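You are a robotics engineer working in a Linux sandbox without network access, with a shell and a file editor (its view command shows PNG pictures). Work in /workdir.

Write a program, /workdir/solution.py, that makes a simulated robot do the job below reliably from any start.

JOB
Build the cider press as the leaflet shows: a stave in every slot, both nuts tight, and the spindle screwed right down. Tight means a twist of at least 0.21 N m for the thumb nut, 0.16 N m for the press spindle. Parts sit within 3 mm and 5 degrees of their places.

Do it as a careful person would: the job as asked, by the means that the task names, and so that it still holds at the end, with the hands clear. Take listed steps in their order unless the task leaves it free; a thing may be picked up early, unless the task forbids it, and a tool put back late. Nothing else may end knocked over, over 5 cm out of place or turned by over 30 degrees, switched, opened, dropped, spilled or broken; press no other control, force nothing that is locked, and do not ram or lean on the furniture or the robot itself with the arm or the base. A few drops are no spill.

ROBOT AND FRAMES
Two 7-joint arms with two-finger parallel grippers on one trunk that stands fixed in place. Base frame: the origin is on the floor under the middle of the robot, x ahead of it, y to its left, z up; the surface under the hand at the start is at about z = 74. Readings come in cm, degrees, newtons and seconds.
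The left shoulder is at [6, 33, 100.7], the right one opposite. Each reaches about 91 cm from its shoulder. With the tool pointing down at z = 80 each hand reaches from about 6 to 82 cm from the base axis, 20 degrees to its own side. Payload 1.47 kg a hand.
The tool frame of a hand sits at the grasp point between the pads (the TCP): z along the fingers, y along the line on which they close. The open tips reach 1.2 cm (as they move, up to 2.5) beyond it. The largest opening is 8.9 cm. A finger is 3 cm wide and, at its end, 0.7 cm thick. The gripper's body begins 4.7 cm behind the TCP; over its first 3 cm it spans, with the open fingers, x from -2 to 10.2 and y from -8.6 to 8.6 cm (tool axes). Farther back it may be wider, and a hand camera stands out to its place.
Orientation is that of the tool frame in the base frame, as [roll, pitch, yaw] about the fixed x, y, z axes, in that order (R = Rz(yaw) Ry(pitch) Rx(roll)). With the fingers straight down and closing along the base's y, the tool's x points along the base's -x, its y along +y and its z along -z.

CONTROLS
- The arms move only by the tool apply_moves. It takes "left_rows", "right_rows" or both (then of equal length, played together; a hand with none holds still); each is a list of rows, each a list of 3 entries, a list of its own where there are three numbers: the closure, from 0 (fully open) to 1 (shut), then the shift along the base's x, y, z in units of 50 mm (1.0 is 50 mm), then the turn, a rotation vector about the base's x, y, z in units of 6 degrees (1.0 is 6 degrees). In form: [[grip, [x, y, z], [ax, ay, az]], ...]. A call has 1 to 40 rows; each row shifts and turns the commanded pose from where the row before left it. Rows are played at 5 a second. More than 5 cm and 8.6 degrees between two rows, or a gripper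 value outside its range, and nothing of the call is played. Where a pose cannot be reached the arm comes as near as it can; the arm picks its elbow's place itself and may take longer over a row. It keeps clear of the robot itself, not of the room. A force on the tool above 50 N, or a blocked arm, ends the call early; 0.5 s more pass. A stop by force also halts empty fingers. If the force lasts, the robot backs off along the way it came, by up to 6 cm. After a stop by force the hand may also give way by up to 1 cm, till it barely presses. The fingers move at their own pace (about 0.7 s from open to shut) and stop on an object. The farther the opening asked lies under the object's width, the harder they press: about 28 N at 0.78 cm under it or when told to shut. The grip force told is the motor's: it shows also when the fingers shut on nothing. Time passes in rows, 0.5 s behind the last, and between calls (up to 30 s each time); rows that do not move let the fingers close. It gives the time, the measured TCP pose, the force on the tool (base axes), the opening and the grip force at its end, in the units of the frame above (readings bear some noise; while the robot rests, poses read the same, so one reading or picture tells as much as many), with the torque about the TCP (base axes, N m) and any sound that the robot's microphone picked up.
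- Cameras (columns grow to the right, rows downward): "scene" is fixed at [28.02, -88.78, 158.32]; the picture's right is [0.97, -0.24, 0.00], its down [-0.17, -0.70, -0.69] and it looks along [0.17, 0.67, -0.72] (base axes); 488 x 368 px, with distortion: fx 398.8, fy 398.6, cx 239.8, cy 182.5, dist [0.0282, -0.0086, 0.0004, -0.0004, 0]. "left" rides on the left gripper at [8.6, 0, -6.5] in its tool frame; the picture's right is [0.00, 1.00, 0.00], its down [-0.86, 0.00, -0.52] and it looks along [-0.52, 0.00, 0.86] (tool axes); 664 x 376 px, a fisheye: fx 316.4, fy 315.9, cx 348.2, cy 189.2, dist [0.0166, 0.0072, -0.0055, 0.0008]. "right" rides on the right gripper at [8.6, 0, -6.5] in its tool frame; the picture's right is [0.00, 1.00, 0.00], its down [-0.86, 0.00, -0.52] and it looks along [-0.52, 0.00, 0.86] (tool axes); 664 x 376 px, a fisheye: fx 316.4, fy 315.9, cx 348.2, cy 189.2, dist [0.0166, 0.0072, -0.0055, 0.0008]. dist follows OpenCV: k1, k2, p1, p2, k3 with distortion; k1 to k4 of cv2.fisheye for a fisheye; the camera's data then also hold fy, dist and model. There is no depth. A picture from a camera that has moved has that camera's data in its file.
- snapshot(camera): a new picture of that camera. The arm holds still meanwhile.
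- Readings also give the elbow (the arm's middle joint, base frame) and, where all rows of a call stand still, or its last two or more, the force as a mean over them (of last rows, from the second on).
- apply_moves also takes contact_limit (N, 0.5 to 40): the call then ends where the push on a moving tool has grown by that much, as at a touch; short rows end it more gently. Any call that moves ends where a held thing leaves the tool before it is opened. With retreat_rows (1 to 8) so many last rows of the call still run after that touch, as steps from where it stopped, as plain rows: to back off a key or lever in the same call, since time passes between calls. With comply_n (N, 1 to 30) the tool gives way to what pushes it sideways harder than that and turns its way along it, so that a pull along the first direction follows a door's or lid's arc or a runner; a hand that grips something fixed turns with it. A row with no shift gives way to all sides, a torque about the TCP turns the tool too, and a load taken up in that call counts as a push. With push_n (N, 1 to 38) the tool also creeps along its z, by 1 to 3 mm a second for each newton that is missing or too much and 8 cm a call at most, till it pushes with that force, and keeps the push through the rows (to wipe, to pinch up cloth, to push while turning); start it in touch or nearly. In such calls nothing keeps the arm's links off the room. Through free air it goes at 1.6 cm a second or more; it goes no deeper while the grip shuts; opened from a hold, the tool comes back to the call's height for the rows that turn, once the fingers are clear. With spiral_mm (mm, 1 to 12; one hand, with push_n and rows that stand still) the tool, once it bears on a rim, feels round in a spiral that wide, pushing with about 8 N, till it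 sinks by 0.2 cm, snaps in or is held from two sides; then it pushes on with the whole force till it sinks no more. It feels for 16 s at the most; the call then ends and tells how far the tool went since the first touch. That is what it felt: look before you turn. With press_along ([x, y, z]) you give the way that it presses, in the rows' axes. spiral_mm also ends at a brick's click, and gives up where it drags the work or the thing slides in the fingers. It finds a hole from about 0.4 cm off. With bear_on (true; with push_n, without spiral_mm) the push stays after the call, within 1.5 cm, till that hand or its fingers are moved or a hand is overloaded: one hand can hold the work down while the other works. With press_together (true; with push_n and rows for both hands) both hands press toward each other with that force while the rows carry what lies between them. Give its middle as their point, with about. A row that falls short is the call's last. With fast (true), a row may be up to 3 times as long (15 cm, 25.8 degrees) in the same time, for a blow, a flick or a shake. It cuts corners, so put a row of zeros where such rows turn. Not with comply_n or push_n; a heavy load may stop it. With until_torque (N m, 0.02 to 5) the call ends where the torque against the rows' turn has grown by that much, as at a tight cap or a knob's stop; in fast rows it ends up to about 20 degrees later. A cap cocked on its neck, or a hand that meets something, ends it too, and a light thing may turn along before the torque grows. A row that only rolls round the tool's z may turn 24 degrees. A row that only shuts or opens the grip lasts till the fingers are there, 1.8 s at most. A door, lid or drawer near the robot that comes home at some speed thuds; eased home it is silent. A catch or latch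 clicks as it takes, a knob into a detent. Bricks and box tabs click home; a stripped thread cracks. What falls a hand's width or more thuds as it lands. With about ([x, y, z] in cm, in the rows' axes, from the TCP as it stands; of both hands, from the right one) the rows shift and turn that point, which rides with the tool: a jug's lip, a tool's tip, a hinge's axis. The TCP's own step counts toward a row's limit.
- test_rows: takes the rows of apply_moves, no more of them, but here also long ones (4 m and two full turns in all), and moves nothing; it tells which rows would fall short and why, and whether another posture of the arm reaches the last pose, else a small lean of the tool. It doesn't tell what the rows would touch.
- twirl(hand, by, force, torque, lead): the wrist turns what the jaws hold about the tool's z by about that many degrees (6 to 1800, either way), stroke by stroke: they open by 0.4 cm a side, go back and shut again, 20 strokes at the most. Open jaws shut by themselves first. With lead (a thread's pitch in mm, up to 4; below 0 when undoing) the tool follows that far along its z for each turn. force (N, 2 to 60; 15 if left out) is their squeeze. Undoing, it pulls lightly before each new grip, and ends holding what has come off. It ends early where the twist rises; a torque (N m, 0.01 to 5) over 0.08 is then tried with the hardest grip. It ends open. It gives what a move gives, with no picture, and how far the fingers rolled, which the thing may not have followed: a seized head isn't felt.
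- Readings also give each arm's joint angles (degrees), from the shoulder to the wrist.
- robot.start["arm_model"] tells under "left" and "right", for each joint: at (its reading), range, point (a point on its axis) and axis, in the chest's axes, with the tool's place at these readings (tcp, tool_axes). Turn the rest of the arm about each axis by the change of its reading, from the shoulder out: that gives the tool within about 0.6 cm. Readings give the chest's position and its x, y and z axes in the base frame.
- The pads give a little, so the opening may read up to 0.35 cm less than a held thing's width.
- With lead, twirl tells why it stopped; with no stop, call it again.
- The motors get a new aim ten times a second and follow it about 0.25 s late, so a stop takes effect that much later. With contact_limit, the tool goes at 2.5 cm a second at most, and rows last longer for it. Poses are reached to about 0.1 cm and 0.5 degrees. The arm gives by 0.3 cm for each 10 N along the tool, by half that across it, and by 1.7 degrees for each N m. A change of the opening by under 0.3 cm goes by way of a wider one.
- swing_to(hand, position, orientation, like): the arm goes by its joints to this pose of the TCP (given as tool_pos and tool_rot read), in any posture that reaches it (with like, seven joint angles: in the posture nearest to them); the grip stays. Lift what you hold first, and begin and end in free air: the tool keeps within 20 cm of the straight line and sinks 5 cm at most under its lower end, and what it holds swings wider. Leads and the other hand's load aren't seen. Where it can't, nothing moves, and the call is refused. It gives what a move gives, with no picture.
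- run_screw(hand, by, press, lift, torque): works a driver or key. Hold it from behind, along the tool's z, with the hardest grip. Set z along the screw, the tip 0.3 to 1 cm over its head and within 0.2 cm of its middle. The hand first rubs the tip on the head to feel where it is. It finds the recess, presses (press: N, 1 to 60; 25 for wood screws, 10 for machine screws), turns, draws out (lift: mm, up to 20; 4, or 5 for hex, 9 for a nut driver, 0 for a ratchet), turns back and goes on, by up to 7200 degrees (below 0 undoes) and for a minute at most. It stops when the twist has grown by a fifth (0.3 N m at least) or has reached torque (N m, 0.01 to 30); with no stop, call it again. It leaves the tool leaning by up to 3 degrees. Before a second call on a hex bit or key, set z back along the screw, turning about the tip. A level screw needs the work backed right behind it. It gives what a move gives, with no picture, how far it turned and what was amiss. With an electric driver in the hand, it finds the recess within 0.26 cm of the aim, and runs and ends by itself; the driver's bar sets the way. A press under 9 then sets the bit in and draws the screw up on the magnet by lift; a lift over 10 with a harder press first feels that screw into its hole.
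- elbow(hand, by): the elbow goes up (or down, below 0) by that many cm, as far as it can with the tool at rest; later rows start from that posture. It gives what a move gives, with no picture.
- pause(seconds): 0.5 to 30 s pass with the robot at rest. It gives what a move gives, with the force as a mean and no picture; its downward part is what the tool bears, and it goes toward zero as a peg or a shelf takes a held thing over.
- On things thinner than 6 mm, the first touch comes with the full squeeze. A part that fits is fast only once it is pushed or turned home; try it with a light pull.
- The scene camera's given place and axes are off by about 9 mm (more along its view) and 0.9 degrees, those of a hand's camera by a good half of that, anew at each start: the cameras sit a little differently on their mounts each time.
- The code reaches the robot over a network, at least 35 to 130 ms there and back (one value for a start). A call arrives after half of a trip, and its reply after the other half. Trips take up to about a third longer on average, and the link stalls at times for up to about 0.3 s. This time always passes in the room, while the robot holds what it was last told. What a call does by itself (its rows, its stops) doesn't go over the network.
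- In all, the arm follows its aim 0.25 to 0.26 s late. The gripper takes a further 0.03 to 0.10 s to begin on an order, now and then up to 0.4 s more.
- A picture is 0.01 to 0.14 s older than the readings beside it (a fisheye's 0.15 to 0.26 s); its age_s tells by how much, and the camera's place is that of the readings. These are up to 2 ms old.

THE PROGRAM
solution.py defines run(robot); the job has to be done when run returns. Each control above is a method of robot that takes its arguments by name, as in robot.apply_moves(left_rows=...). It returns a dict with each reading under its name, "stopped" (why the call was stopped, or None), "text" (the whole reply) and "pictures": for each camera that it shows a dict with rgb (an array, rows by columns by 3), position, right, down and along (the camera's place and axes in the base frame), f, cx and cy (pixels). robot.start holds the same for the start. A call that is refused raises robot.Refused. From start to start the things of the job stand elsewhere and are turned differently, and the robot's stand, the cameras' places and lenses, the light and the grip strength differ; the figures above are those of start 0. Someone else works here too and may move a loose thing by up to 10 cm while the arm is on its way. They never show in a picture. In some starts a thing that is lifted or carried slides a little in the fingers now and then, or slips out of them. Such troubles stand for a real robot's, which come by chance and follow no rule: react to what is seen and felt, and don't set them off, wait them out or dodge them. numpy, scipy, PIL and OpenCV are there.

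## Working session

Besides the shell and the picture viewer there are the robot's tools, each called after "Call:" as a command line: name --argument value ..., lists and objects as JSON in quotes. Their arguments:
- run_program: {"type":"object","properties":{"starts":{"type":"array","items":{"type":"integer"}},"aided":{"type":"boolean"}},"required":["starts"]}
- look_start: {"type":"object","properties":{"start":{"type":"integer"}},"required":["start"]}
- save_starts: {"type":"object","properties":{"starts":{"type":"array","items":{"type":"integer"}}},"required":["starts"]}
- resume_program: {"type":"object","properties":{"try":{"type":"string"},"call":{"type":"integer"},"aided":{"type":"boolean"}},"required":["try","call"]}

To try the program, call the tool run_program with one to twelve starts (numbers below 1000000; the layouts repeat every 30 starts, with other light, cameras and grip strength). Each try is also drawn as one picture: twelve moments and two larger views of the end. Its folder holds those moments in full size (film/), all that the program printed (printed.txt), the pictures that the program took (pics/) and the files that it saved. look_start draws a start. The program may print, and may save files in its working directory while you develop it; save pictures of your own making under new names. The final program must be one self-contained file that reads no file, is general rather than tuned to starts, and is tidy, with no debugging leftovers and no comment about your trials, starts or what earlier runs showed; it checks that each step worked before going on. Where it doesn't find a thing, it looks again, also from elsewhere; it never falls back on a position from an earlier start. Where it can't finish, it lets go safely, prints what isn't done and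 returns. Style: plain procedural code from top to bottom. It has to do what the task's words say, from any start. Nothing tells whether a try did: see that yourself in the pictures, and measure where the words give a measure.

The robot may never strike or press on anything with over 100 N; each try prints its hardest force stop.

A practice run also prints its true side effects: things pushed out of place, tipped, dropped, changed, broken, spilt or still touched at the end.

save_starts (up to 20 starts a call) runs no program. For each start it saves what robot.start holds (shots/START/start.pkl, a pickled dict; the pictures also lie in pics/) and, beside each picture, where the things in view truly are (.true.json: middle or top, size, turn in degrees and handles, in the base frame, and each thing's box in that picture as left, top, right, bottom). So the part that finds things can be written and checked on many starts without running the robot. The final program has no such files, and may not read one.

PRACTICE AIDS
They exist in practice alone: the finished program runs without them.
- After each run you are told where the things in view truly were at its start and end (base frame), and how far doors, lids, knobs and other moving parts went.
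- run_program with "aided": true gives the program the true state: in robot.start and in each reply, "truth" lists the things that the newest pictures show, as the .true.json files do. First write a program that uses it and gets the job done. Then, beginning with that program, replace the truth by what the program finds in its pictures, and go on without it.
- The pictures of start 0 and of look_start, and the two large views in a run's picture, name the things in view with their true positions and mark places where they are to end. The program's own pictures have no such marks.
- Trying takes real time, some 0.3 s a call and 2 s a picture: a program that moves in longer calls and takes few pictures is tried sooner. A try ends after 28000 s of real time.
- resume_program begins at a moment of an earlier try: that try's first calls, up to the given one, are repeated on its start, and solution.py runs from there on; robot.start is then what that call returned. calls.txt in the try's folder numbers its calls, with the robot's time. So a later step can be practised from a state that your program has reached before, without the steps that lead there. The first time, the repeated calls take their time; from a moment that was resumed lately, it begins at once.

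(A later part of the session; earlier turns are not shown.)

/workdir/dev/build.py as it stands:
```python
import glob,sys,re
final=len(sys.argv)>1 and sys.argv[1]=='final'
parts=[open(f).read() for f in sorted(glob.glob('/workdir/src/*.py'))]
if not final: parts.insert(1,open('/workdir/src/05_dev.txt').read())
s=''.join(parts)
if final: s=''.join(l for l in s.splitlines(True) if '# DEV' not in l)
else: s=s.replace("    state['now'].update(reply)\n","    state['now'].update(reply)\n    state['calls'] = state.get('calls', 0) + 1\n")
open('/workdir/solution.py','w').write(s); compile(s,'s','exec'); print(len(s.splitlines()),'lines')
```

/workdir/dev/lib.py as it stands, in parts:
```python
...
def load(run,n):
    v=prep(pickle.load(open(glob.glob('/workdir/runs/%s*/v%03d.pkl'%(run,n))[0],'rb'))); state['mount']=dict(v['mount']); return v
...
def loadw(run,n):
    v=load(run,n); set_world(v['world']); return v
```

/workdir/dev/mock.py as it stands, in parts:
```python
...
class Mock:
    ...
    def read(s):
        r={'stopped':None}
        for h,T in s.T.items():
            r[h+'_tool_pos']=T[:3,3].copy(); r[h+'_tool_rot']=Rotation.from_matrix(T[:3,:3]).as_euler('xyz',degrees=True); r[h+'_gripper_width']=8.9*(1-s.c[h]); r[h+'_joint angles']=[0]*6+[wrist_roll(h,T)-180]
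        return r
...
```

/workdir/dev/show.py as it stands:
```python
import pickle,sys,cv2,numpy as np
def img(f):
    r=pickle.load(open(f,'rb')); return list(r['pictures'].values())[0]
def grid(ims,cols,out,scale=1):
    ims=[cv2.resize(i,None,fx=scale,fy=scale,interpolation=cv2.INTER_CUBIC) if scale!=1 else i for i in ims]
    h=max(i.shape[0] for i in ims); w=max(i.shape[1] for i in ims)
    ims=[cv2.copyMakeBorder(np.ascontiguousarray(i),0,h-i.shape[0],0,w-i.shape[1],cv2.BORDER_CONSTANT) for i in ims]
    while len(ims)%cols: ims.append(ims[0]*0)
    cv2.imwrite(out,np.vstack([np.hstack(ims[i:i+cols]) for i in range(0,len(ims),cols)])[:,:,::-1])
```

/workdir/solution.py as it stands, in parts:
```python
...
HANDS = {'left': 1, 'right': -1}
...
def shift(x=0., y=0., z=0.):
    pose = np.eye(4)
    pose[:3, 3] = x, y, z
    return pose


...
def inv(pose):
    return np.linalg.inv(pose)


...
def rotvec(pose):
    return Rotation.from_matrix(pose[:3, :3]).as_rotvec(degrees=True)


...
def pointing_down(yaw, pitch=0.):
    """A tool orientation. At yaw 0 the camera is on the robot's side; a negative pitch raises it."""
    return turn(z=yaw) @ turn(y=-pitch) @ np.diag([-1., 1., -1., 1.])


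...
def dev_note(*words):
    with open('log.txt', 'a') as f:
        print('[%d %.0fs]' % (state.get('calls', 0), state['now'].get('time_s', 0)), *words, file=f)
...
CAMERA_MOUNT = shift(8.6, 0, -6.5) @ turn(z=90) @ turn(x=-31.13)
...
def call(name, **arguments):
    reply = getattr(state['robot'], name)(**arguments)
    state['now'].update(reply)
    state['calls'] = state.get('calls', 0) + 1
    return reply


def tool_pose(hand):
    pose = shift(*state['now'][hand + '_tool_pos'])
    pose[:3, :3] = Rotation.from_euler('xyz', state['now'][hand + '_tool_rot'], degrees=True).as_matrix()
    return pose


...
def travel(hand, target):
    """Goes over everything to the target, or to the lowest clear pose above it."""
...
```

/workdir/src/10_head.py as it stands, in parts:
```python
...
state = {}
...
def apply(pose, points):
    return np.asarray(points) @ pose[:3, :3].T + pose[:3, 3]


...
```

Call:
run_program --starts '[0]' --aided true

```text
start 0: the program ran to its end; ended at 843 s after 410 calls; force stops 0; side effects: cp stave8 is still touched; picture: runs/019_start0/film.png
truly, at the start (base frame, cm): oak stave middle [38.9, 17.7, 79.8], turned -78.0 degrees; oak stave middle [39.8, 13.8, 79.8], turned -78.0 degrees; oak stave middle [40.6, 9.9, 79.8], turned -78.0 degrees; oak stave middle [44.6, 19.0, 79.8], turned -78.0 degrees; oak stave middle [45.4, 15.1, 79.8], turned -78.0 degrees; oak stave middle [46.3, 11.1, 79.8], turned -78.0 degrees; oak stave middle [40.8, -30.4, 79.8], turned -83.0 degrees; oak stave middle [41.3, -34.3, 79.8], turned -83.0 degrees; oak stave middle [41.8, -38.3, 79.8], turned -83.0 degrees; oak stave middle [46.6, -29.6, 79.8], turned -83.0 degrees; oak stave middle [47.1, -33.6, 79.8], turned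 -83.0 degrees; oak stave middle [47.5, -37.6, 79.8], turned -83.0 degrees; pressing plate middle [49.9, -54.0, 77.0], turned -99.0 degrees; spacer block middle [56.7, -28.3, 75.5], turned 168.0 degrees; iron thrust block middle [34.8, -35.8, 75.6], turned -171.0 degrees; basket hoop middle [62.3, 14.9, 75.0], turned -119.0 degrees
truly, at the end (base frame, cm): oak stave middle [59.5, -10.0, 81.8], turned -90.0 degrees; oak stave middle [58.7, -13.0, 81.8], turned -120.0 degrees; oak stave middle [56.5, -15.2, 81.8], turned -150.0 degrees; oak stave middle [58.7, -7.0, 81.8], turned 120.0 degrees; oak stave middle [56.5, -4.8, 81.8], turned 150.0 degrees; oak stave middle [50.5, -15.2, 81.8], turned -30.0 degrees; oak stave middle [53.5, -16.0, 81.8], turned 0.0 degrees; oak stave middle [41.3, -34.3, 79.8], turned -83.0 degrees; oak stave middle [49.7, -5.4, 85.3], turned 30.0 degrees; oak stave middle [53.5, -4.0, 81.8], turned 0.0 degrees; oak stave middle [47.1, -33.6, 79.8], turned -83.0 degrees; oak stave middle [47.5, -37.6, 79.8], turned -83.0 degrees; pressing plate middle [53.6, -10.0, 81.8], turned -38.0 degrees; spacer block middle [53.6, -10.0, 81.7], turned -163.0 degrees; iron thrust block middle [53.5, -10.1, 84.8], turned -141.0 degrees; basket hoop middle [62.3, 14.9, 75.0], turned -119.0 degrees
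the stave does not go into its place
```

```bash
cd /workdir; awk '/PLAN/{f=1} f' runs/019_start0/log.txt | grep -v candidate | head -75 | cut -c1-170
```

```text
[63 128s] PLAN plate right 0.9 pitch 0
[70 152s] picture 19
[70 152s] sight plate 0.1 [ 49.91 -54.03  74.     0.     0.    -0.5 ]
[73 158s] picture 20
[73 158s] sight plate 0.02 [ 49.9  -54.05  74.     0.     0.    -0.5 ]
[73 158s] grip error [ 0.01 -0.    0.13 -0.2   0.2  -0.2 ]
[74 160s] gripped 1.6 27.7 [-0.1, 0.6, 0.5]
[78 168s] picture 21
[78 168s] in hand plate 0.9 [-0.04 -0.01 -0.05 -0.18  0.78  0.01] 1.6
[79 170s]    ease 1.0 [-0.05  0.04 -0.03] [ 0.14 -0.01  0.09]
[80 170s]    ease 0.5 [-0.01  0.03  0.06] [ 0.14 -0.01  0.09]
[81 172s]    ease 0.2 [-0.01  0.04  0.02] [ 0.14 -0.01  0.09]
[82 172s]    ease 0 [-0.03 -0.03  0.  ] [-0.35  0.04  0.1 ]
[83 173s]    ease 0 [ 0.04  0.04 -0.04] [ 0.06 -0.06  0.09]
[84 174s]    ease 0 [0.05 0.02 0.05] [ 0.06 -0.07 -0.41]
[85 175s]    ease 0 [-0.09  0.07  0.  ] [0.25 0.4  0.08]
[86 176s]    ease 0 [ 0.01 -0.05  0.06] [-0.25 -0.13 -0.01]
[87 178s] stopped stopped in row 4 (right hand): the force on the tool changed by as much as was asked; the commanded pose now l
[87 178s] slide 0.06 [0.4, 0.0, -0.4] stopped in row 4 (right hand): the force on the tool changed by as much as was asked; the commanded pose now lies on the row's line,
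[90 181s] picture 22
[90 181s] check plate 0.88 [-0.06  0.09  0.    0.    0.    0.  ]
[90 181s] PLAN spacer right 0.5 pitch 0
[95 189s] picture 23
[95 189s] sight spacer 0.01 [ 56.67 -28.32  74.     0.     0.    -0.5 ]
[98 194s] picture 24
[98 194s] sight spacer 0.03 [ 56.68 -28.35  74.     0.     0.    -0.5 ]
[98 194s] grip error [-0.06  0.1   0.02  0.1  -0.    0.1 ]
[99 196s] gripped 4.71 27.9 [-0.9, 0.0, 0.4]
[104 204s] picture 25
[104 204s] in hand spacer 0.92 [-0.03  0.03 -0.05 -0.07  1.82  0.01] 4.71
[105 205s]    ease 1.0 [-0.01  0.06 -0.01] [ 0.17 -0.04  0.17]
[106 206s]    ease 0.5 [-0.04 -0.01  0.07] [-0.2   0.21 -0.12]
[107 207s]    ease 0.2 [ 0.01  0.   -0.03] [-0.15  0.12 -0.22]
[108 208s]    ease 0 [-0.02  0.04  0.01] [0.34 0.06 0.37]
[109 209s]    ease 0 [0. 0. 0.] [-0.26 -0.29 -0.21]
[110 215s] stopped stopped in row 27 (right hand): the force on the tool changed by as much as was asked; the commanded pose now 
[110 215s] slide 0.08 [0.0, 0.4, 1.7] stopped in row 27 (right hand): the force on the tool changed by as much as was asked; the commanded pose now lies on the row's line
[113 218s] picture 26
[113 218s] check spacer 0.78 [-0.09 -0.04  0.    0.    0.    0.  ]
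[113 218s] PLAN thrust block left 2.0 pitch -20
[120 238s] picture 27
[120 238s] sight thrust block 0.08 [ 34.82 -35.85  74.     0.     0.    -0.5 ]
[123 243s] picture 28
[123 243s] sight thrust block 0.02 [ 34.82 -35.83  74.     0.     0.    -0.5 ]
[123 243s] grip error [-0.06 -0.02 -0.   -0.09  0.3   0.13]
[124 245s] gripped 3.75 28.5 [0.1, -0.8, 0.4]
[129 252s] picture 29
[129 252s] in hand thrust block 0.79 [ 0.1   0.   -0.07  0.27 -0.2   0.1 ] 3.75
[130 253s]    ease 1.0 [-0.02  0.06  0.02] [ 0.01 -0.2  -0.01]
[131 255s]    ease 0.5 [ 0.03  0.05 -0.01] [ 0.01 -0.2  -0.01]
[132 256s]    ease 0.2 [-0.12 -0.01 -0.01] [0.1  0.4  0.02]
[133 257s]    ease 0 [ 0.12 -0.07  0.04] [ 0.01 -0.1  -0.01]
[134 258s]    ease 0 [ 0.   -0.06  0.02] [ 0.01 -0.1  -0.01]
[135 258s]    ease 0 [ 0.03  0.04 -0.03] [ 0.01 -0.1  -0.01]
[136 260s]    ease 0 [-0.07  0.04  0.01] [ 0.01 -0.1  -0.01]
[137 260s]    ease 0 [-0.02 -0.06  0.01] [-0.28  0.3  -0.02]
[138 264s] stopped stopped in row 12 (left hand): the force on the tool changed by as much as was asked; the commanded pose now l
[138 264s] slide 0.05 [-0.4, -0.4, -1.2] stopped in row 12 (left hand): the force on the tool changed by as much as was asked; the commanded pose now lies on the row's li
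[141 267s] picture 30
[141 267s] check thrust block 0.92 [ 0.04  0.01  0.    0.    0.   -0.  ]
[141 267s] PLAN stave right 0.4 pitch 0
[148 286s] picture 31
[148 286s] sight rack 0.04 [ 42.6   14.44  74.     0.     0.   -77.46]
[151 292s] picture 32
[151 292s] sight rack 0.08 [ 42.6   14.4   74.     0.     0.   -77.83]
[151 292s] grip error [ 0.1   0.04 -0.01  0.2  -0.4  -0.43]
[152 294s] gripped 1.01 27.8 [-0.3, 0.5, 0.2]
[157 303s] picture 33
[157 303s] in hand stave 0.88 [-0.15  0.03  0.15  0.14  0.47 -0.01] 1.01
[158 304s]    ease 2.3 [ 0.14 -0.04  0.  ] [-0.13 -0.06  0.27]
[159 305s]    ease 1.0 [ 0.09  0.11 -0.07] [-0.13 -0.06  0.27]
[160 306s]    ease 0.5 [ 0.02 -0.13  0.01] [-0.13 -0.06 -0.23]
[161 307s]    ease 0.2 [ 0.06  0.09 -0.04] [ 0.17  0.24 -0.13]
[162 308s]    ease 0 [-0.11  0.02  0.08] [ 0.27  0.24 -0.13]
[163 309s]    ease 0 [0.01 0.01 0.02] [ 0.08 -0.26  0.37]
```

```bash
cd /workdir; awk '/PLAN/{f=1} f' runs/019_start0/log.txt | grep -e PLAN -e 'in hand' -e slide -e spiral -e check -e gripped | tail -48 | cut -c1-200
```

```text
[232 425s] in hand stave 0.98 [-0.08 -0.01  0.34 -0.16 -0.    0.03] 0.98
[239 438s] slide -0.07 [-1.2, -0.8, 1.4] stopped in row 12 (right hand): the force on the tool changed by as much as was asked; the commanded pose now lies on the row's line, as far along as the tool 
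[242 441s] check stave 0.7 [0.09 0.02 0.   0.   0.   0.93]
[242 441s] PLAN stave right 1.0 pitch 0
[250 456s] gripped 0.99 27.7 [-0.1, -0.1, 0.0]
[255 466s] in hand stave 0.95 [-0.39  0.02  0.26  0.15  1.32 -0.07] 0.99
[261 476s] slide 1.3 [-1.1, -0.3, -0.6] stopped in row 7 (right hand): the force on the tool changed by as much as was asked; the commanded pose now lies on the row's line, as far along as the tool go
[262 478s] spiral -0.22 [-0.3, -0.3, 0.8] time_s: 478.5
[263 479s] slide -0.23 [-1.0, -0.4, 2.0] None
[266 483s] check stave 0.72 [-0.04  0.02  0.    0.    0.    0.08]
[266 483s] PLAN stave right 4.6 pitch -36
[275 498s] gripped 1.02 28.2 [0.4, 0.7, -0.1]
[280 504s] in hand stave 0.28 [-0.13 -0.    0.13  0.02  0.29 -0.02] 1.02
[286 516s] slide -0.01 [0.3, 0.6, 0.6] stopped in row 13 (right hand): the force on the tool changed by as much as was asked; the commanded pose now lies on the row's line, as far along as the tool go
[289 519s] check stave 0.68 [-0.03 -0.06  0.    0.    0.    2.09]
[289 519s] PLAN stave right 4.6 pitch -36
[298 535s] gripped 0.98 27.4 [0.3, 0.2, 0.5]
[302 541s] in hand stave 0.21 [-0.21 -0.    0.23 -0.05  0.51  0.04] 0.98
[312 557s] slide 0.17 [-0.3, 1.0, 0.6] stopped in row 12 (right hand): the force on the tool changed by as much as was asked; the commanded pose now lies on the row's line, as far along as the tool go
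[313 574s] spiral 0.05 [3.0, -1.9, 8.6] time_s: 573.9
[314 575s] slide 0.09 [0.3, -0.2, 1.2] stopped in row 2 (right hand): the force on the tool changed by as much as was asked; the commanded pose now lies on the row's line, as far along as the tool got
[317 578s] check stave 0.82 [ 0.02 -0.    0.    0.    0.   -0.39]
[317 578s] PLAN stave right 1.3 pitch 0
[326 595s] gripped 1.0 27.8 [0.3, -0.1, 0.3]
[330 601s] in hand stave 0.91 [ 0.01  0.06 -0.01  0.49  0.28  0.22] 1.0
[340 616s] slide 0.17 [-0.1, -0.5, 0.3] stopped in row 12 (right hand): the force on the tool changed by as much as was asked; the commanded pose now lies on the row's line, as far along as the tool g
[341 633s] spiral 0.09 [0.9, -5.8, 8.2] time_s: 633.0
[342 634s] slide 0.1 [-0.7, -0.8, 1.6] stopped in row 2 (right hand): the force on the tool changed by as much as was asked; the commanded pose now lies on the row's line, as far along as the tool got
[345 638s] check stave 0.85 [-0.06 -0.    0.    0.    0.    0.33]
[345 638s] PLAN stave right 2.0 pitch -10
[353 655s] gripped 1.0 27.6 [-0.9, -0.1, -0.5]
[358 663s] in hand stave 0.71 [-0.12  0.    0.1   0.14  2.46  0.19] 1.0
[368 677s] slide 1.68 [-0.8, -0.2, 0.7] stopped in row 5 (right hand): the force on the tool changed by as much as was asked; the commanded pose now lies on the row's line, as far along as the tool go
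[369 694s] spiral 1.45 [-0.7, 0.2, 7.7] time_s: 694.2
[370 696s] slide 1.41 [0.7, 1.1, 1.4] stopped in row 4 (right hand): the force on the tool changed by as much as was asked; the commanded pose now lies on the row's line, as far along as the tool got
[371 713s] spiral 1.29 [2.6, 3.1, 7.6] time_s: 712.8
[372 714s] slide 1.3 [0.8, -0.5, 1.6] stopped in row 3 (right hand): the force on the tool changed by as much as was asked; the commanded pose now lies on the row's line, as far along as the tool got
[373 731s] spiral 1.2 [3.8, 1.2, 6.9] time_s: 731.2
[378 737s] in hand stave 0.41 [-0.08  0.02  0.02 -0.05  0.15  0.16] 1.0
[388 751s] slide 1.22 [0.1, -0.7, 0.3] stopped in row 7 (right hand): the force on the tool changed by as much as was asked; the commanded pose now lies on the row's line, as far along as the tool got
[389 768s] spiral 1.13 [2.5, 3.4, 6.4] time_s: 767.8
[390 769s] slide 1.14 [-0.4, -1.3, 1.1] stopped in row 3 (right hand): the force on the tool changed by as much as was asked; the commanded pose now lies on the row's line, as far along as the tool go
[391 786s] spiral 1.05 [1.5, 4.0, 5.9] time_s: 786.1
[396 791s] in hand stave 0.53 [ 0.02 -0.02 -0.14 -0.27  0.32 -0.23] 1.0
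[406 806s] slide 1.21 [-0.4, 0.3, 0.1] stopped in row 8 (right hand): the force on the tool changed by as much as was asked; the commanded pose now lies on the row's line, as far along as the tool got
[407 823s] spiral 1.07 [-0.2, 0.9, 7.3] time_s: 822.8
[408 824s] slide 1.07 [0.1, -0.3, 1.1] stopped in row 3 (right hand): the force on the tool changed by as much as was asked; the commanded pose now lies on the row's line, as far along as the tool got
[409 841s] spiral 1.0 [4.7, 3.0, 6.0] time_s: 841.2
```

```bash
cd /workdir; grep -e picture -e PLAN -e 'in hand' runs/019_start0/log.txt | tail -22 | cut -c1-100; cat > dev/t1.py <<'E'
exec(open('/workdir/dev/lib.py').read())
ims=[]
for n in (57,59,61,63,64,65,66,67):
    try: v=loadw('019',n)
    except Exception as e: continue
    ims.append(cv2.resize(v['rgb'][60:330,200:500],None,fx=1.3,fy=1.3))
    h=state['held']
    if h:
        p=list(h.values())[0]; P=v['tool']@p['grip']; m=apply(P,[0,0,4.8])
        T=[t for t in v['truth'] if 'stave' in t['name']]; t=min(T,key=lambda t:np.linalg.norm(np.array(t['middle'])-m)); print(n,m,t)
grid(ims,4,'view/a.png')
E
python3 dev/t1.py
```

```text
[289 519s] picture 54
[289 519s] PLAN stave right 4.6 pitch -36
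[294 527s] picture 55
[297 533s] picture 56
[302 541s] picture 57
[302 541s] in hand stave 0.21 [-0.21 -0.    0.23 -0.05  0.51  0.04] 0.98
[317 578s] picture 58
[317 578s] PLAN stave right 1.3 pitch 0
[322 587s] picture 59
[325 592s] picture 60
[330 601s] picture 61
[330 601s] in hand stave 0.91 [ 0.01  0.06 -0.01  0.49  0.28  0.22] 1.0
[345 638s] picture 62
[345 638s] PLAN stave right 2.0 pitch -10
[349 648s] picture 63
[352 653s] picture 64
[358 663s] picture 65
[358 663s] in hand stave 0.71 [-0.12  0.    0.1   0.14  2.46  0.19] 1.0
[378 737s] picture 66
[378 737s] in hand stave 0.41 [-0.08  0.02  0.02 -0.05  0.15  0.16] 1.0
[396 791s] picture 67
[396 791s] in hand stave 0.53 [ 0.02 -0.02 -0.14 -0.27  0.32 -0.23] 1.0Traceback (most recent call last):
  File "/workdir/dev/t1.py", line 10, in <module>
    T=[t for t in v['truth'] if 'stave' in t['name']]; t=min(T,key=lambda t:np.linalg.norm(np.array(t['middle'])-m)); print(n,m,t)
                                                         ~~~^^^^^^^^^^^^^^^^^^^^^^^^^^^^^^^^^^^^^^^^^^^^^^^^^^^^^^^^
  File "/workdir/dev/t1.py", line 10, in <lambda>
    T=[t for t in v['truth'] if 'stave' in t['name']]; t=min(T,key=lambda t:np.linalg.norm(np.array(t['middle'])-m)); print(n,m,t)
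                                                                                                    ~^^^^^^^^^^
KeyError: 'middle'
```

```bash
cd /workdir; python3 - <<'E'
import pickle
v=pickle.load(open('runs/019_start0/v065.pkl','rb')); print(v['truth'][:2])
E
sed -i "s/t\['middle'\]/t['middle_cm']/" dev/t1.py; python3 dev/t1.py
```

```text
[{'name': 'oak stave', 'centre': [59.5, -10.0, 81.8], 'size': [2.4, 1.0, 9.6], 'yaw': -90.0, 'tilt': 0, 'foot_top_z': [77.0, 86.6]}, {'name': 'oak stave', 'centre': [58.7, -13.0, 81.8], 'size': [2.4, 1.0, 9.6], 'yaw': -120.0, 'tilt': 0, 'foot_top_z': [77.0, 86.6]}]Traceback (most recent call last):
  File "/workdir/dev/t1.py", line 10, in <module>
    T=[t for t in v['truth'] if 'stave' in t['name']]; t=min(T,key=lambda t:np.linalg.norm(np.array(t['middle_cm'])-m)); print(n,m,t)
                                                         ~~~^^^^^^^^^^^^^^^^^^^^^^^^^^^^^^^^^^^^^^^^^^^^^^^^^^^^^^^^^^^
  File "/workdir/dev/t1.py", line 10, in <lambda>
    T=[t for t in v['truth'] if 'stave' in t['name']]; t=min(T,key=lambda t:np.linalg.norm(np.array(t['middle_cm'])-m)); print(n,m,t)
                                                                                                    ~^^^^^^^^^^^^^
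KeyError: 'middle_cm'
```

```bash
cd /workdir; sed -i "s/t\['middle_cm'\]/t['centre']/; s/print(n,m,t)/print(n,m,t['centre'],t['tilt'],t['foot_top_z'])/" dev/t1.py; python3 dev/t1.py
```

```text
57 [53.45 -4.03 92.74] [53.5, -4.0, 92.7] 0 [87.9, 97.5]
61 [ 50.42 -15.15  92.71] [50.4, -15.2, 92.6] 0 [87.7, 97.4]
65 [50.6  -4.81 92.68] [50.6, -4.8, 92.7] 1 [87.9, 97.5]
66 [50.48 -4.75 92.78] [49.9, -5.1, 93.3] 12 [88.4, 98.3]
67 [50.48 -4.77 92.69] [49.9, -5.1, 93.4] 13 [88.5, 98.4]
```

View /workdir/view/a.png

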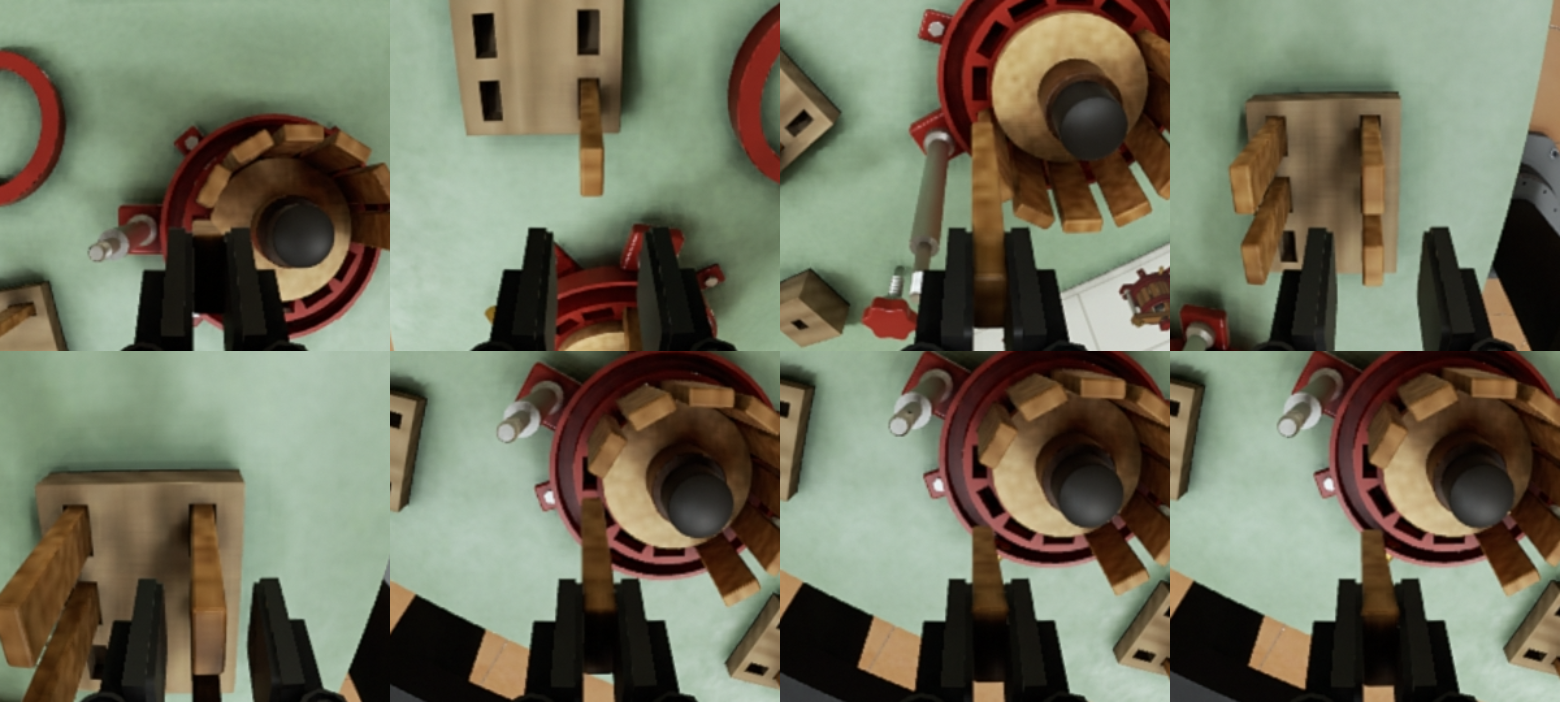

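```bash
cd /workdir; python3 dev/build.py; cat >> solution.py <<'E'

def run(robot):
    state.clear()
    state.update(robot=robot, now=dict(robot.start), things=[], base=None, held={}, out=set(HANDS), closure=dict.fromkeys(HANDS, 0.), mount=dict.fromkeys(HANDS, CAMERA_MOUNT))
    h='right'; T=shift(55,-20,100)@pointing_down(200)
    travel(h,T)
    def row(p,w=(0,0,0),n=1,rest=1,**k):
        r=call('apply_moves',right_rows=[[0,list(np.array(p)/5/n),list(np.array(w)/6/n)]]*n+[[0,[0,0,0],[0,0,0]]]*rest,**k)
        t=tool_pose(h); dev_note(np.array(p),np.array(w),'->',(t-T)[:3,3],rotvec(t@inv(T)),state['now']['right_joint angles']); return r
    dev_note(row((0,0,0))['text'])
    row((0,0,0))
    for i in range(8): row((.03,0,0))
    for i in range(8): row((-.03,0,0))
    for i in range(6): row((0,.03,0))
    for i in range(6): row((0,-.03,0))
    for i in range(5): row((0,0,0),(0,0,.2))
    for i in range(8): row((0,0,-.2))
    for i in range(5): row((0,0,-.2),contact_limit=5)
    for i in range(3): row((0,0,0),rest=8)
E
```

```text
1100 lines
```

Call:
run_program --starts '[0]'

```text
start 0: the program ran to its end; ended at 61 s after 53 calls; force stops 0; side effects: none; picture: runs/020_start0/film.png
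truly, at the start (base frame, cm): oak stave middle [38.9, 17.7, 79.8], turned -78.0 degrees; oak stave middle [39.8, 13.8, 79.8], turned -78.0 degrees; oak stave middle [40.6, 9.9, 79.8], turned -78.0 degrees; oak stave middle [44.6, 19.0, 79.8], turned -78.0 degrees; oak stave middle [45.4, 15.1, 79.8], turned -78.0 degrees; oak stave middle [46.3, 11.1, 79.8], turned -78.0 degrees; oak stave middle [40.8, -30.4, 79.8], turned -83.0 degrees; oak stave middle [41.3, -34.3, 79.8], turned -83.0 degrees; oak stave middle [41.8, -38.3, 79.8], turned -83.0 degrees; oak stave middle [46.6, -29.6, 79.8], turned -83.0 degrees; oak stave middle [47.1, -33.6, 79.8], turned -83.0 degrees; oak stave middle [47.5, -37.6, 79.8], turned -83.0 degrees; pressing plate middle [49.9, -54.0, 77.0], turned -99.0 degrees; spacer block middle [56.7, -28.3, 75.5], turned 168.0 degrees; iron thrust block middle [34.8, -35.8, 75.6], turned -171.0 degrees; basket hoop middle [62.3, 14.9, 75.0], turned -119.0 degrees
truly, at the end (base frame, cm): oak stave middle [38.9, 17.7, 79.8], turned -78.0 degrees; oak stave middle [39.8, 13.8, 79.8], turned -78.0 degrees; oak stave middle [40.6, 9.9, 79.8], turned -78.0 degrees; oak stave middle [44.6, 19.0, 79.8], turned -78.0 degrees; oak stave middle [45.4, 15.1, 79.8], turned -78.0 degrees; oak stave middle [46.3, 11.1, 79.8], turned -78.0 degrees; oak stave middle [40.8, -30.4, 79.8], turned -83.0 degrees; oak stave middle [41.3, -34.3, 79.8], turned -83.0 degrees; oak stave middle [41.8, -38.3, 79.8], turned -83.0 degrees; oak stave middle [46.6, -29.6, 79.8], turned -83.0 degrees; oak stave middle [47.1, -33.6, 79.8], turned -83.0 degrees; oak stave middle [47.5, -37.6, 79.8], turned -83.0 degrees; pressing plate middle [49.9, -54.0, 77.0],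 turned -99.0 degrees; spacer block middle [56.7, -28.3, 75.5], turned 168.0 degrees; iron thrust block middle [34.8, -35.8, 75.6], turned -171.0 degrees; basket hoop middle [62.3, 14.9, 75.0], turned -119.0 degrees
```

```bash
cd /workdir; cut -d']' -f2- runs/020_start0/log.txt | tr -s ' ' | cut -c1-200
```

```text
 [0 0 0] [0 0 0] -> [ 0.05 -0.02 -0.01] [ 0.12 0.26 -0. ] [39.4, 6.9, -26.1, 104.0, 3.4, 70.0, -7.7]
 time_s: 7.3





left_gripper_width: 8.88
left_gripper_force: 0.0







right_gripper_width: 8.88
right_gripper_force: 0.1




, [0.0, 1.0, 0.0], [0.0, 0.0, 1.0]]
 [0 0 0] [0 0 0] -> [ 0.05 -0.02 -0.01] [ 0.12 0.26 -0. ] [39.4, 6.9, -26.1, 104.0, 3.4, 70.0, -7.7]
 [0.03 0. 0. ] [0 0 0] -> [ 0.05 -0.02 -0.01] [ 0.12 0.26 -0. ] [39.4, 6.9, -26.1, 104.0, 3.4, 70.0, -7.7]
 [0.03 0. 0. ] [0 0 0] -> [ 0.15 -0.04 -0.04] [ 0.12 0.26 -0. ] [39.3, 7.1, -26.1, 103.8, 3.5, 70.1, -7.8]
 [0.03 0. 0. ] [0 0 0] -> [ 0.15 -0.04 -0.12] [ 0.12 0.26 -0. ] [39.3, 7.1, -26.1, 103.9, 3.5, 69.9, -7.8]
 [0.03 0. 0. ] [0 0 0] -> [ 0.27 -0.09 -0.03] [ 0.12 0.26 -0. ] [39.2, 7.3, -26.1, 103.6, 3.6, 70.1, -7.9]
 [0.03 0. 0. ] [0 0 0] -> [ 0.26 -0.08 -0.03] [ 0.12 0.26 -0. ] [39.2, 7.3, -26.1, 103.6, 3.6, 70.1, -7.9]
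 [0.03 0. 0. ] [0 0 0] -> [ 0.26 -0.08 -0.03] [ 0.12 0.26 -0. ] [39.2, 7.3, -26.1, 103.6, 3.6, 70.1, -7.9]
 [0.03 0. 0. ] [0 0 0] -> [0.27 0.05 0. ] [ 0.12 0.26 -0. ] [39.3, 7.4, -26.0, 103.5, 3.6, 70.1, -7.8]
 [0.03 0. 0. ] [0 0 0] -> [ 0.26 0.03 -0.01] [ 0.12 0.26 -0. ] [39.3, 7.4, -26.0, 103.5, 3.6, 70.1, -7.8]
 [-0.03 0. 0. ] [0 0 0] -> [ 0.26 0.04 -0.01] [ 0.12 0.26 -0. ] [39.3, 7.4, -26.0, 103.5, 3.6, 70.1, -7.8]
 [-0.03 0. 0. ] [0 0 0] -> [ 0.19 -0.01 -0.05] [ 0.12 0.26 -0. ] [39.3, 7.2, -26.0, 103.7, 3.5, 70.1, -7.8]
 [-0.03 0. 0. ] [0 0 0] -> [ 0.19 -0.01 -0.05] [ 0.12 0.26 -0. ] [39.3, 7.2, -26.0, 103.7, 3.5, 70.1, -7.8]
 [-0.03 0. 0. ] [0 0 0] -> [ 0.2 -0.02 -0.05] [ 0.12 0.26 -0. ] [39.3, 7.2, -26.0, 103.7, 3.5, 70.1, -7.8]
 [-0.03 0. 0. ] [0 0 0] -> [ 0.19 -0.01 -0.05] [ 0.12 0.26 -0. ] [39.3, 7.2, -26.0, 103.7, 3.5, 70.1, -7.8]
 [-0.03 0. 0. ] [0 0 0] -> [ 0.1 0.02 -0.04] [ 0.12 0.26 -0. ] [39.3, 7.0, -26.0, 103.9, 3.4, 70.0, -7.7]
 [-0.03 0. 0. ] [0 0 0] -> [ 0.11 0.02 -0.05] [ 0.12 0.26 -0. ] [39.3, 7.0, -26.0, 103.9, 3.4, 70.0, -7.7]
 [-0.03 0. 0. ] [0 0 0] -> [ 0.11 0.02 -0.05] [ 0.12 0.26 -0. ] [39.3, 7.0, -26.0, 103.9, 3.4, 70.0, -7.7]
 [0. 0.03 0. ] [0 0 0] -> [ 0.11 0.02 -0.05] [ 0.12 0.26 -0. ] [39.3, 7.0, -26.0, 103.9, 3.4, 70.0, -7.7]
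 [0. 0.03 0. ] [0 0 0] -> [ 0.11 0.02 -0.05] [ 0.12 0.26 -0. ] [39.3, 7.0, -26.0, 103.9, 3.4, 70.0, -7.7]
 [0. 0.03 0. ] [0 0 0] -> [ 0.09 0.01 -0.16] [ 0.12 0.26 -0. ] [39.3, 7.1, -26.0, 104.0, 3.4, 69.8, -7.7]
 [0. 0.03 0. ] [0 0 0] -> [ 0.01 0.14 -0.14] [ 0.12 0.26 -0. ] [39.4, 6.9, -25.9, 104.1, 3.4, 69.8, -7.5]
 [0. 0.03 0. ] [0 0 0] -> [ 0.03 0.13 -0.03] [ 0.12 0.26 -0. ] [39.4, 6.9, -25.9, 104.0, 3.4, 70.0, -7.5]
 [0. 0.03 0. ] [0 0 0] -> [ 0.03 0.13 -0.03] [ 0.12 0.26 -0. ] [39.4, 6.9, -25.9, 104.0, 3.4, 70.0, -7.5]
 [ 0. -0.03 0. ] [0 0 0] -> [ 0.03 0.13 -0.03] [ 0.12 0.26 -0. ] [39.4, 6.9, -25.9, 104.0, 3.4, 70.0, -7.5]
 [ 0. -0.03 0. ] [0 0 0] -> [ 0.14 0.09 -0.07] [ 0.12 0.26 -0. ] [39.3, 7.1, -25.9, 103.8, 3.5, 70.0, -7.6]
 [ 0. -0.03 0. ] [0 0 0] -> [ 0.13 0.1 -0.06] [ 0.12 0.26 -0. ] [39.3, 7.1, -25.9, 103.8, 3.5, 70.0, -7.6]
 [ 0. -0.03 0. ] [0 0 0] -> [ 0.09 0.01 -0.05] [ 0.12 0.26 -0. ] [39.3, 7.0, -26.0, 103.9, 3.4, 70.0, -7.7]
 [ 0. -0.03 0. ] [0 0 0] -> [ 0.09 0.01 -0.06] [ 0.12 0.26 -0. ] [39.3, 7.0, -26.0, 103.9, 3.4, 70.0, -7.7]
 [ 0. -0.03 0. ] [0 0 0] -> [ 0.09 0.01 -0.06] [ 0.12 0.26 -0. ] [39.3, 7.0, -26.0, 103.9, 3.4, 70.0, -7.7]
 [0 0 0] [0. 0. 0.2] -> [ 0.09 0.01 -0.06] [ 0.12 0.26 -0. ] [39.3, 7.0, -26.0, 103.9, 3.4, 70.0, -7.7]
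 [0 0 0] [0. 0. 0.2] -> [ 0.07 0.01 -0.03] [0.12 0.26 0.5 ] [39.2, 7.0, -25.9, 103.9, 3.4, 70.0, -8.2]
 [0 0 0] [0. 0. 0.2] -> [ 0.07 0.01 -0.03] [0.12 0.26 0.5 ] [39.2, 7.0, -25.9, 103.9, 3.4, 70.0, -8.2]
 [0 0 0] [0. 0. 0.2] -> [ 0.07 0.01 -0.03] [0.12 0.26 0.5 ] [39.2, 7.0, -25.9, 103.9, 3.4, 70.0, -8.2]
 [0 0 0] [0. 0. 0.2] -> [ 0.07 0.01 -0.03] [0.12 0.26 1. ] [39.2, 7.0, -25.9, 103.9, 3.4, 70.0, -8.7]
 [ 0. 0. -0.2] [0 0 0] -> [ 0.06 0.01 -0.23] [0.12 0.26 1. ] [39.2, 7.0, -25.8, 104.2, 3.4, 69.7, -8.7]
 [ 0. 0. -0.2] [0 0 0] -> [ 0.03 0.01 -0.4 ] [0.12 0.26 1. ] [39.2, 7.0, -25.8, 104.5, 3.4, 69.4, -8.7]
 [ 0. 0. -0.2] [0 0 0] -> [ 0. -0.01 -0.62] [0.12 0.26 1. ] [39.2, 7.0, -25.8, 104.8, 3.4, 69.1, -8.7]
 [ 0. 0. -0.2] [0 0 0] -> [ 0.05 -0.01 -0.84] [0.12 0.26 1. ] [39.1, 7.1, -25.8, 105.1, 3.5, 68.8, -8.7]
 [ 0. 0. -0.2] [0 0 0] -> [ 0.03 0. -1.02] [0.12 0.26 1. ] [39.1, 7.2, -25.7, 105.3, 3.5, 68.4, -8.8]
 [ 0. 0. -0.2] [0 0 0] -> [ 0.05 -0.02 -1.23] [0.12 0.26 1. ] [39.1, 7.2, -25.7, 105.6, 3.5, 68.1, -8.8]
 [ 0. 0. -0.2] [0 0 0] -> [ 0.04 -0.02 -1.45] [0.12 0.26 1. ] [39.1, 7.3, -25.7, 105.9, 3.6, 67.8, -8.8]
 [ 0. 0. -0.2] [0 0 0] -> [ 0.02 -0.03 -1.64] [0.12 0.26 1. ] [39.0, 7.4, -25.7, 106.1, 3.6, 67.5, -8.8]
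 [ 0. 0. -0.2] [0 0 0] -> [ 0. -0.13 -1.85] [0.12 0.26 1. ] [39.0, 7.3, -25.7, 106.5, 3.6, 67.1, -8.9]
 [ 0. 0. -0.2] [0 0 0] -> [ 0.02 0. -2.03] [0.12 0.26 1. ] [39.0, 7.5, -25.6, 106.6, 3.7, 66.9, -8.9]
 [ 0. 0. -0.2] [0 0 0] -> [ 0.01 -0.02 -2.25] [0.12 0.26 1. ] [39.0, 7.6, -25.6, 106.9, 3.7, 66.5, -8.9]
 [ 0. 0. -0.2] [0 0 0] -> [ 0.02 -0.02 -2.42] [0.12 0.26 1. ] [38.9, 7.7, -25.6, 107.1, 3.8, 66.2, -9.0]
 [ 0. 0. -0.2] [0 0 0] -> [ 0.05 0. -2.68] [0.12 0.26 1. ] [38.9, 7.9, -25.5, 107.3, 3.9, 65.9, -9.0]
 [0 0 0] [0 0 0] -> [ 0.06 -0.01 -2.67] [0.12 0.26 1. ] [38.9, 7.9, -25.5, 107.3, 3.9, 65.9, -9.0]
 [0 0 0] [0 0 0] -> [ 0.06 -0.01 -2.68] [0.12 0.26 1. ] [38.9, 7.9, -25.5, 107.3, 3.9, 65.9, -9.0]
 [0 0 0] [0 0 0] -> [ 0.06 -0.01 -2.68] [0.12 0.26 1. ] [38.9, 7.9, -25.5, 107.3, 3.9, 65.9, -9.0]
```

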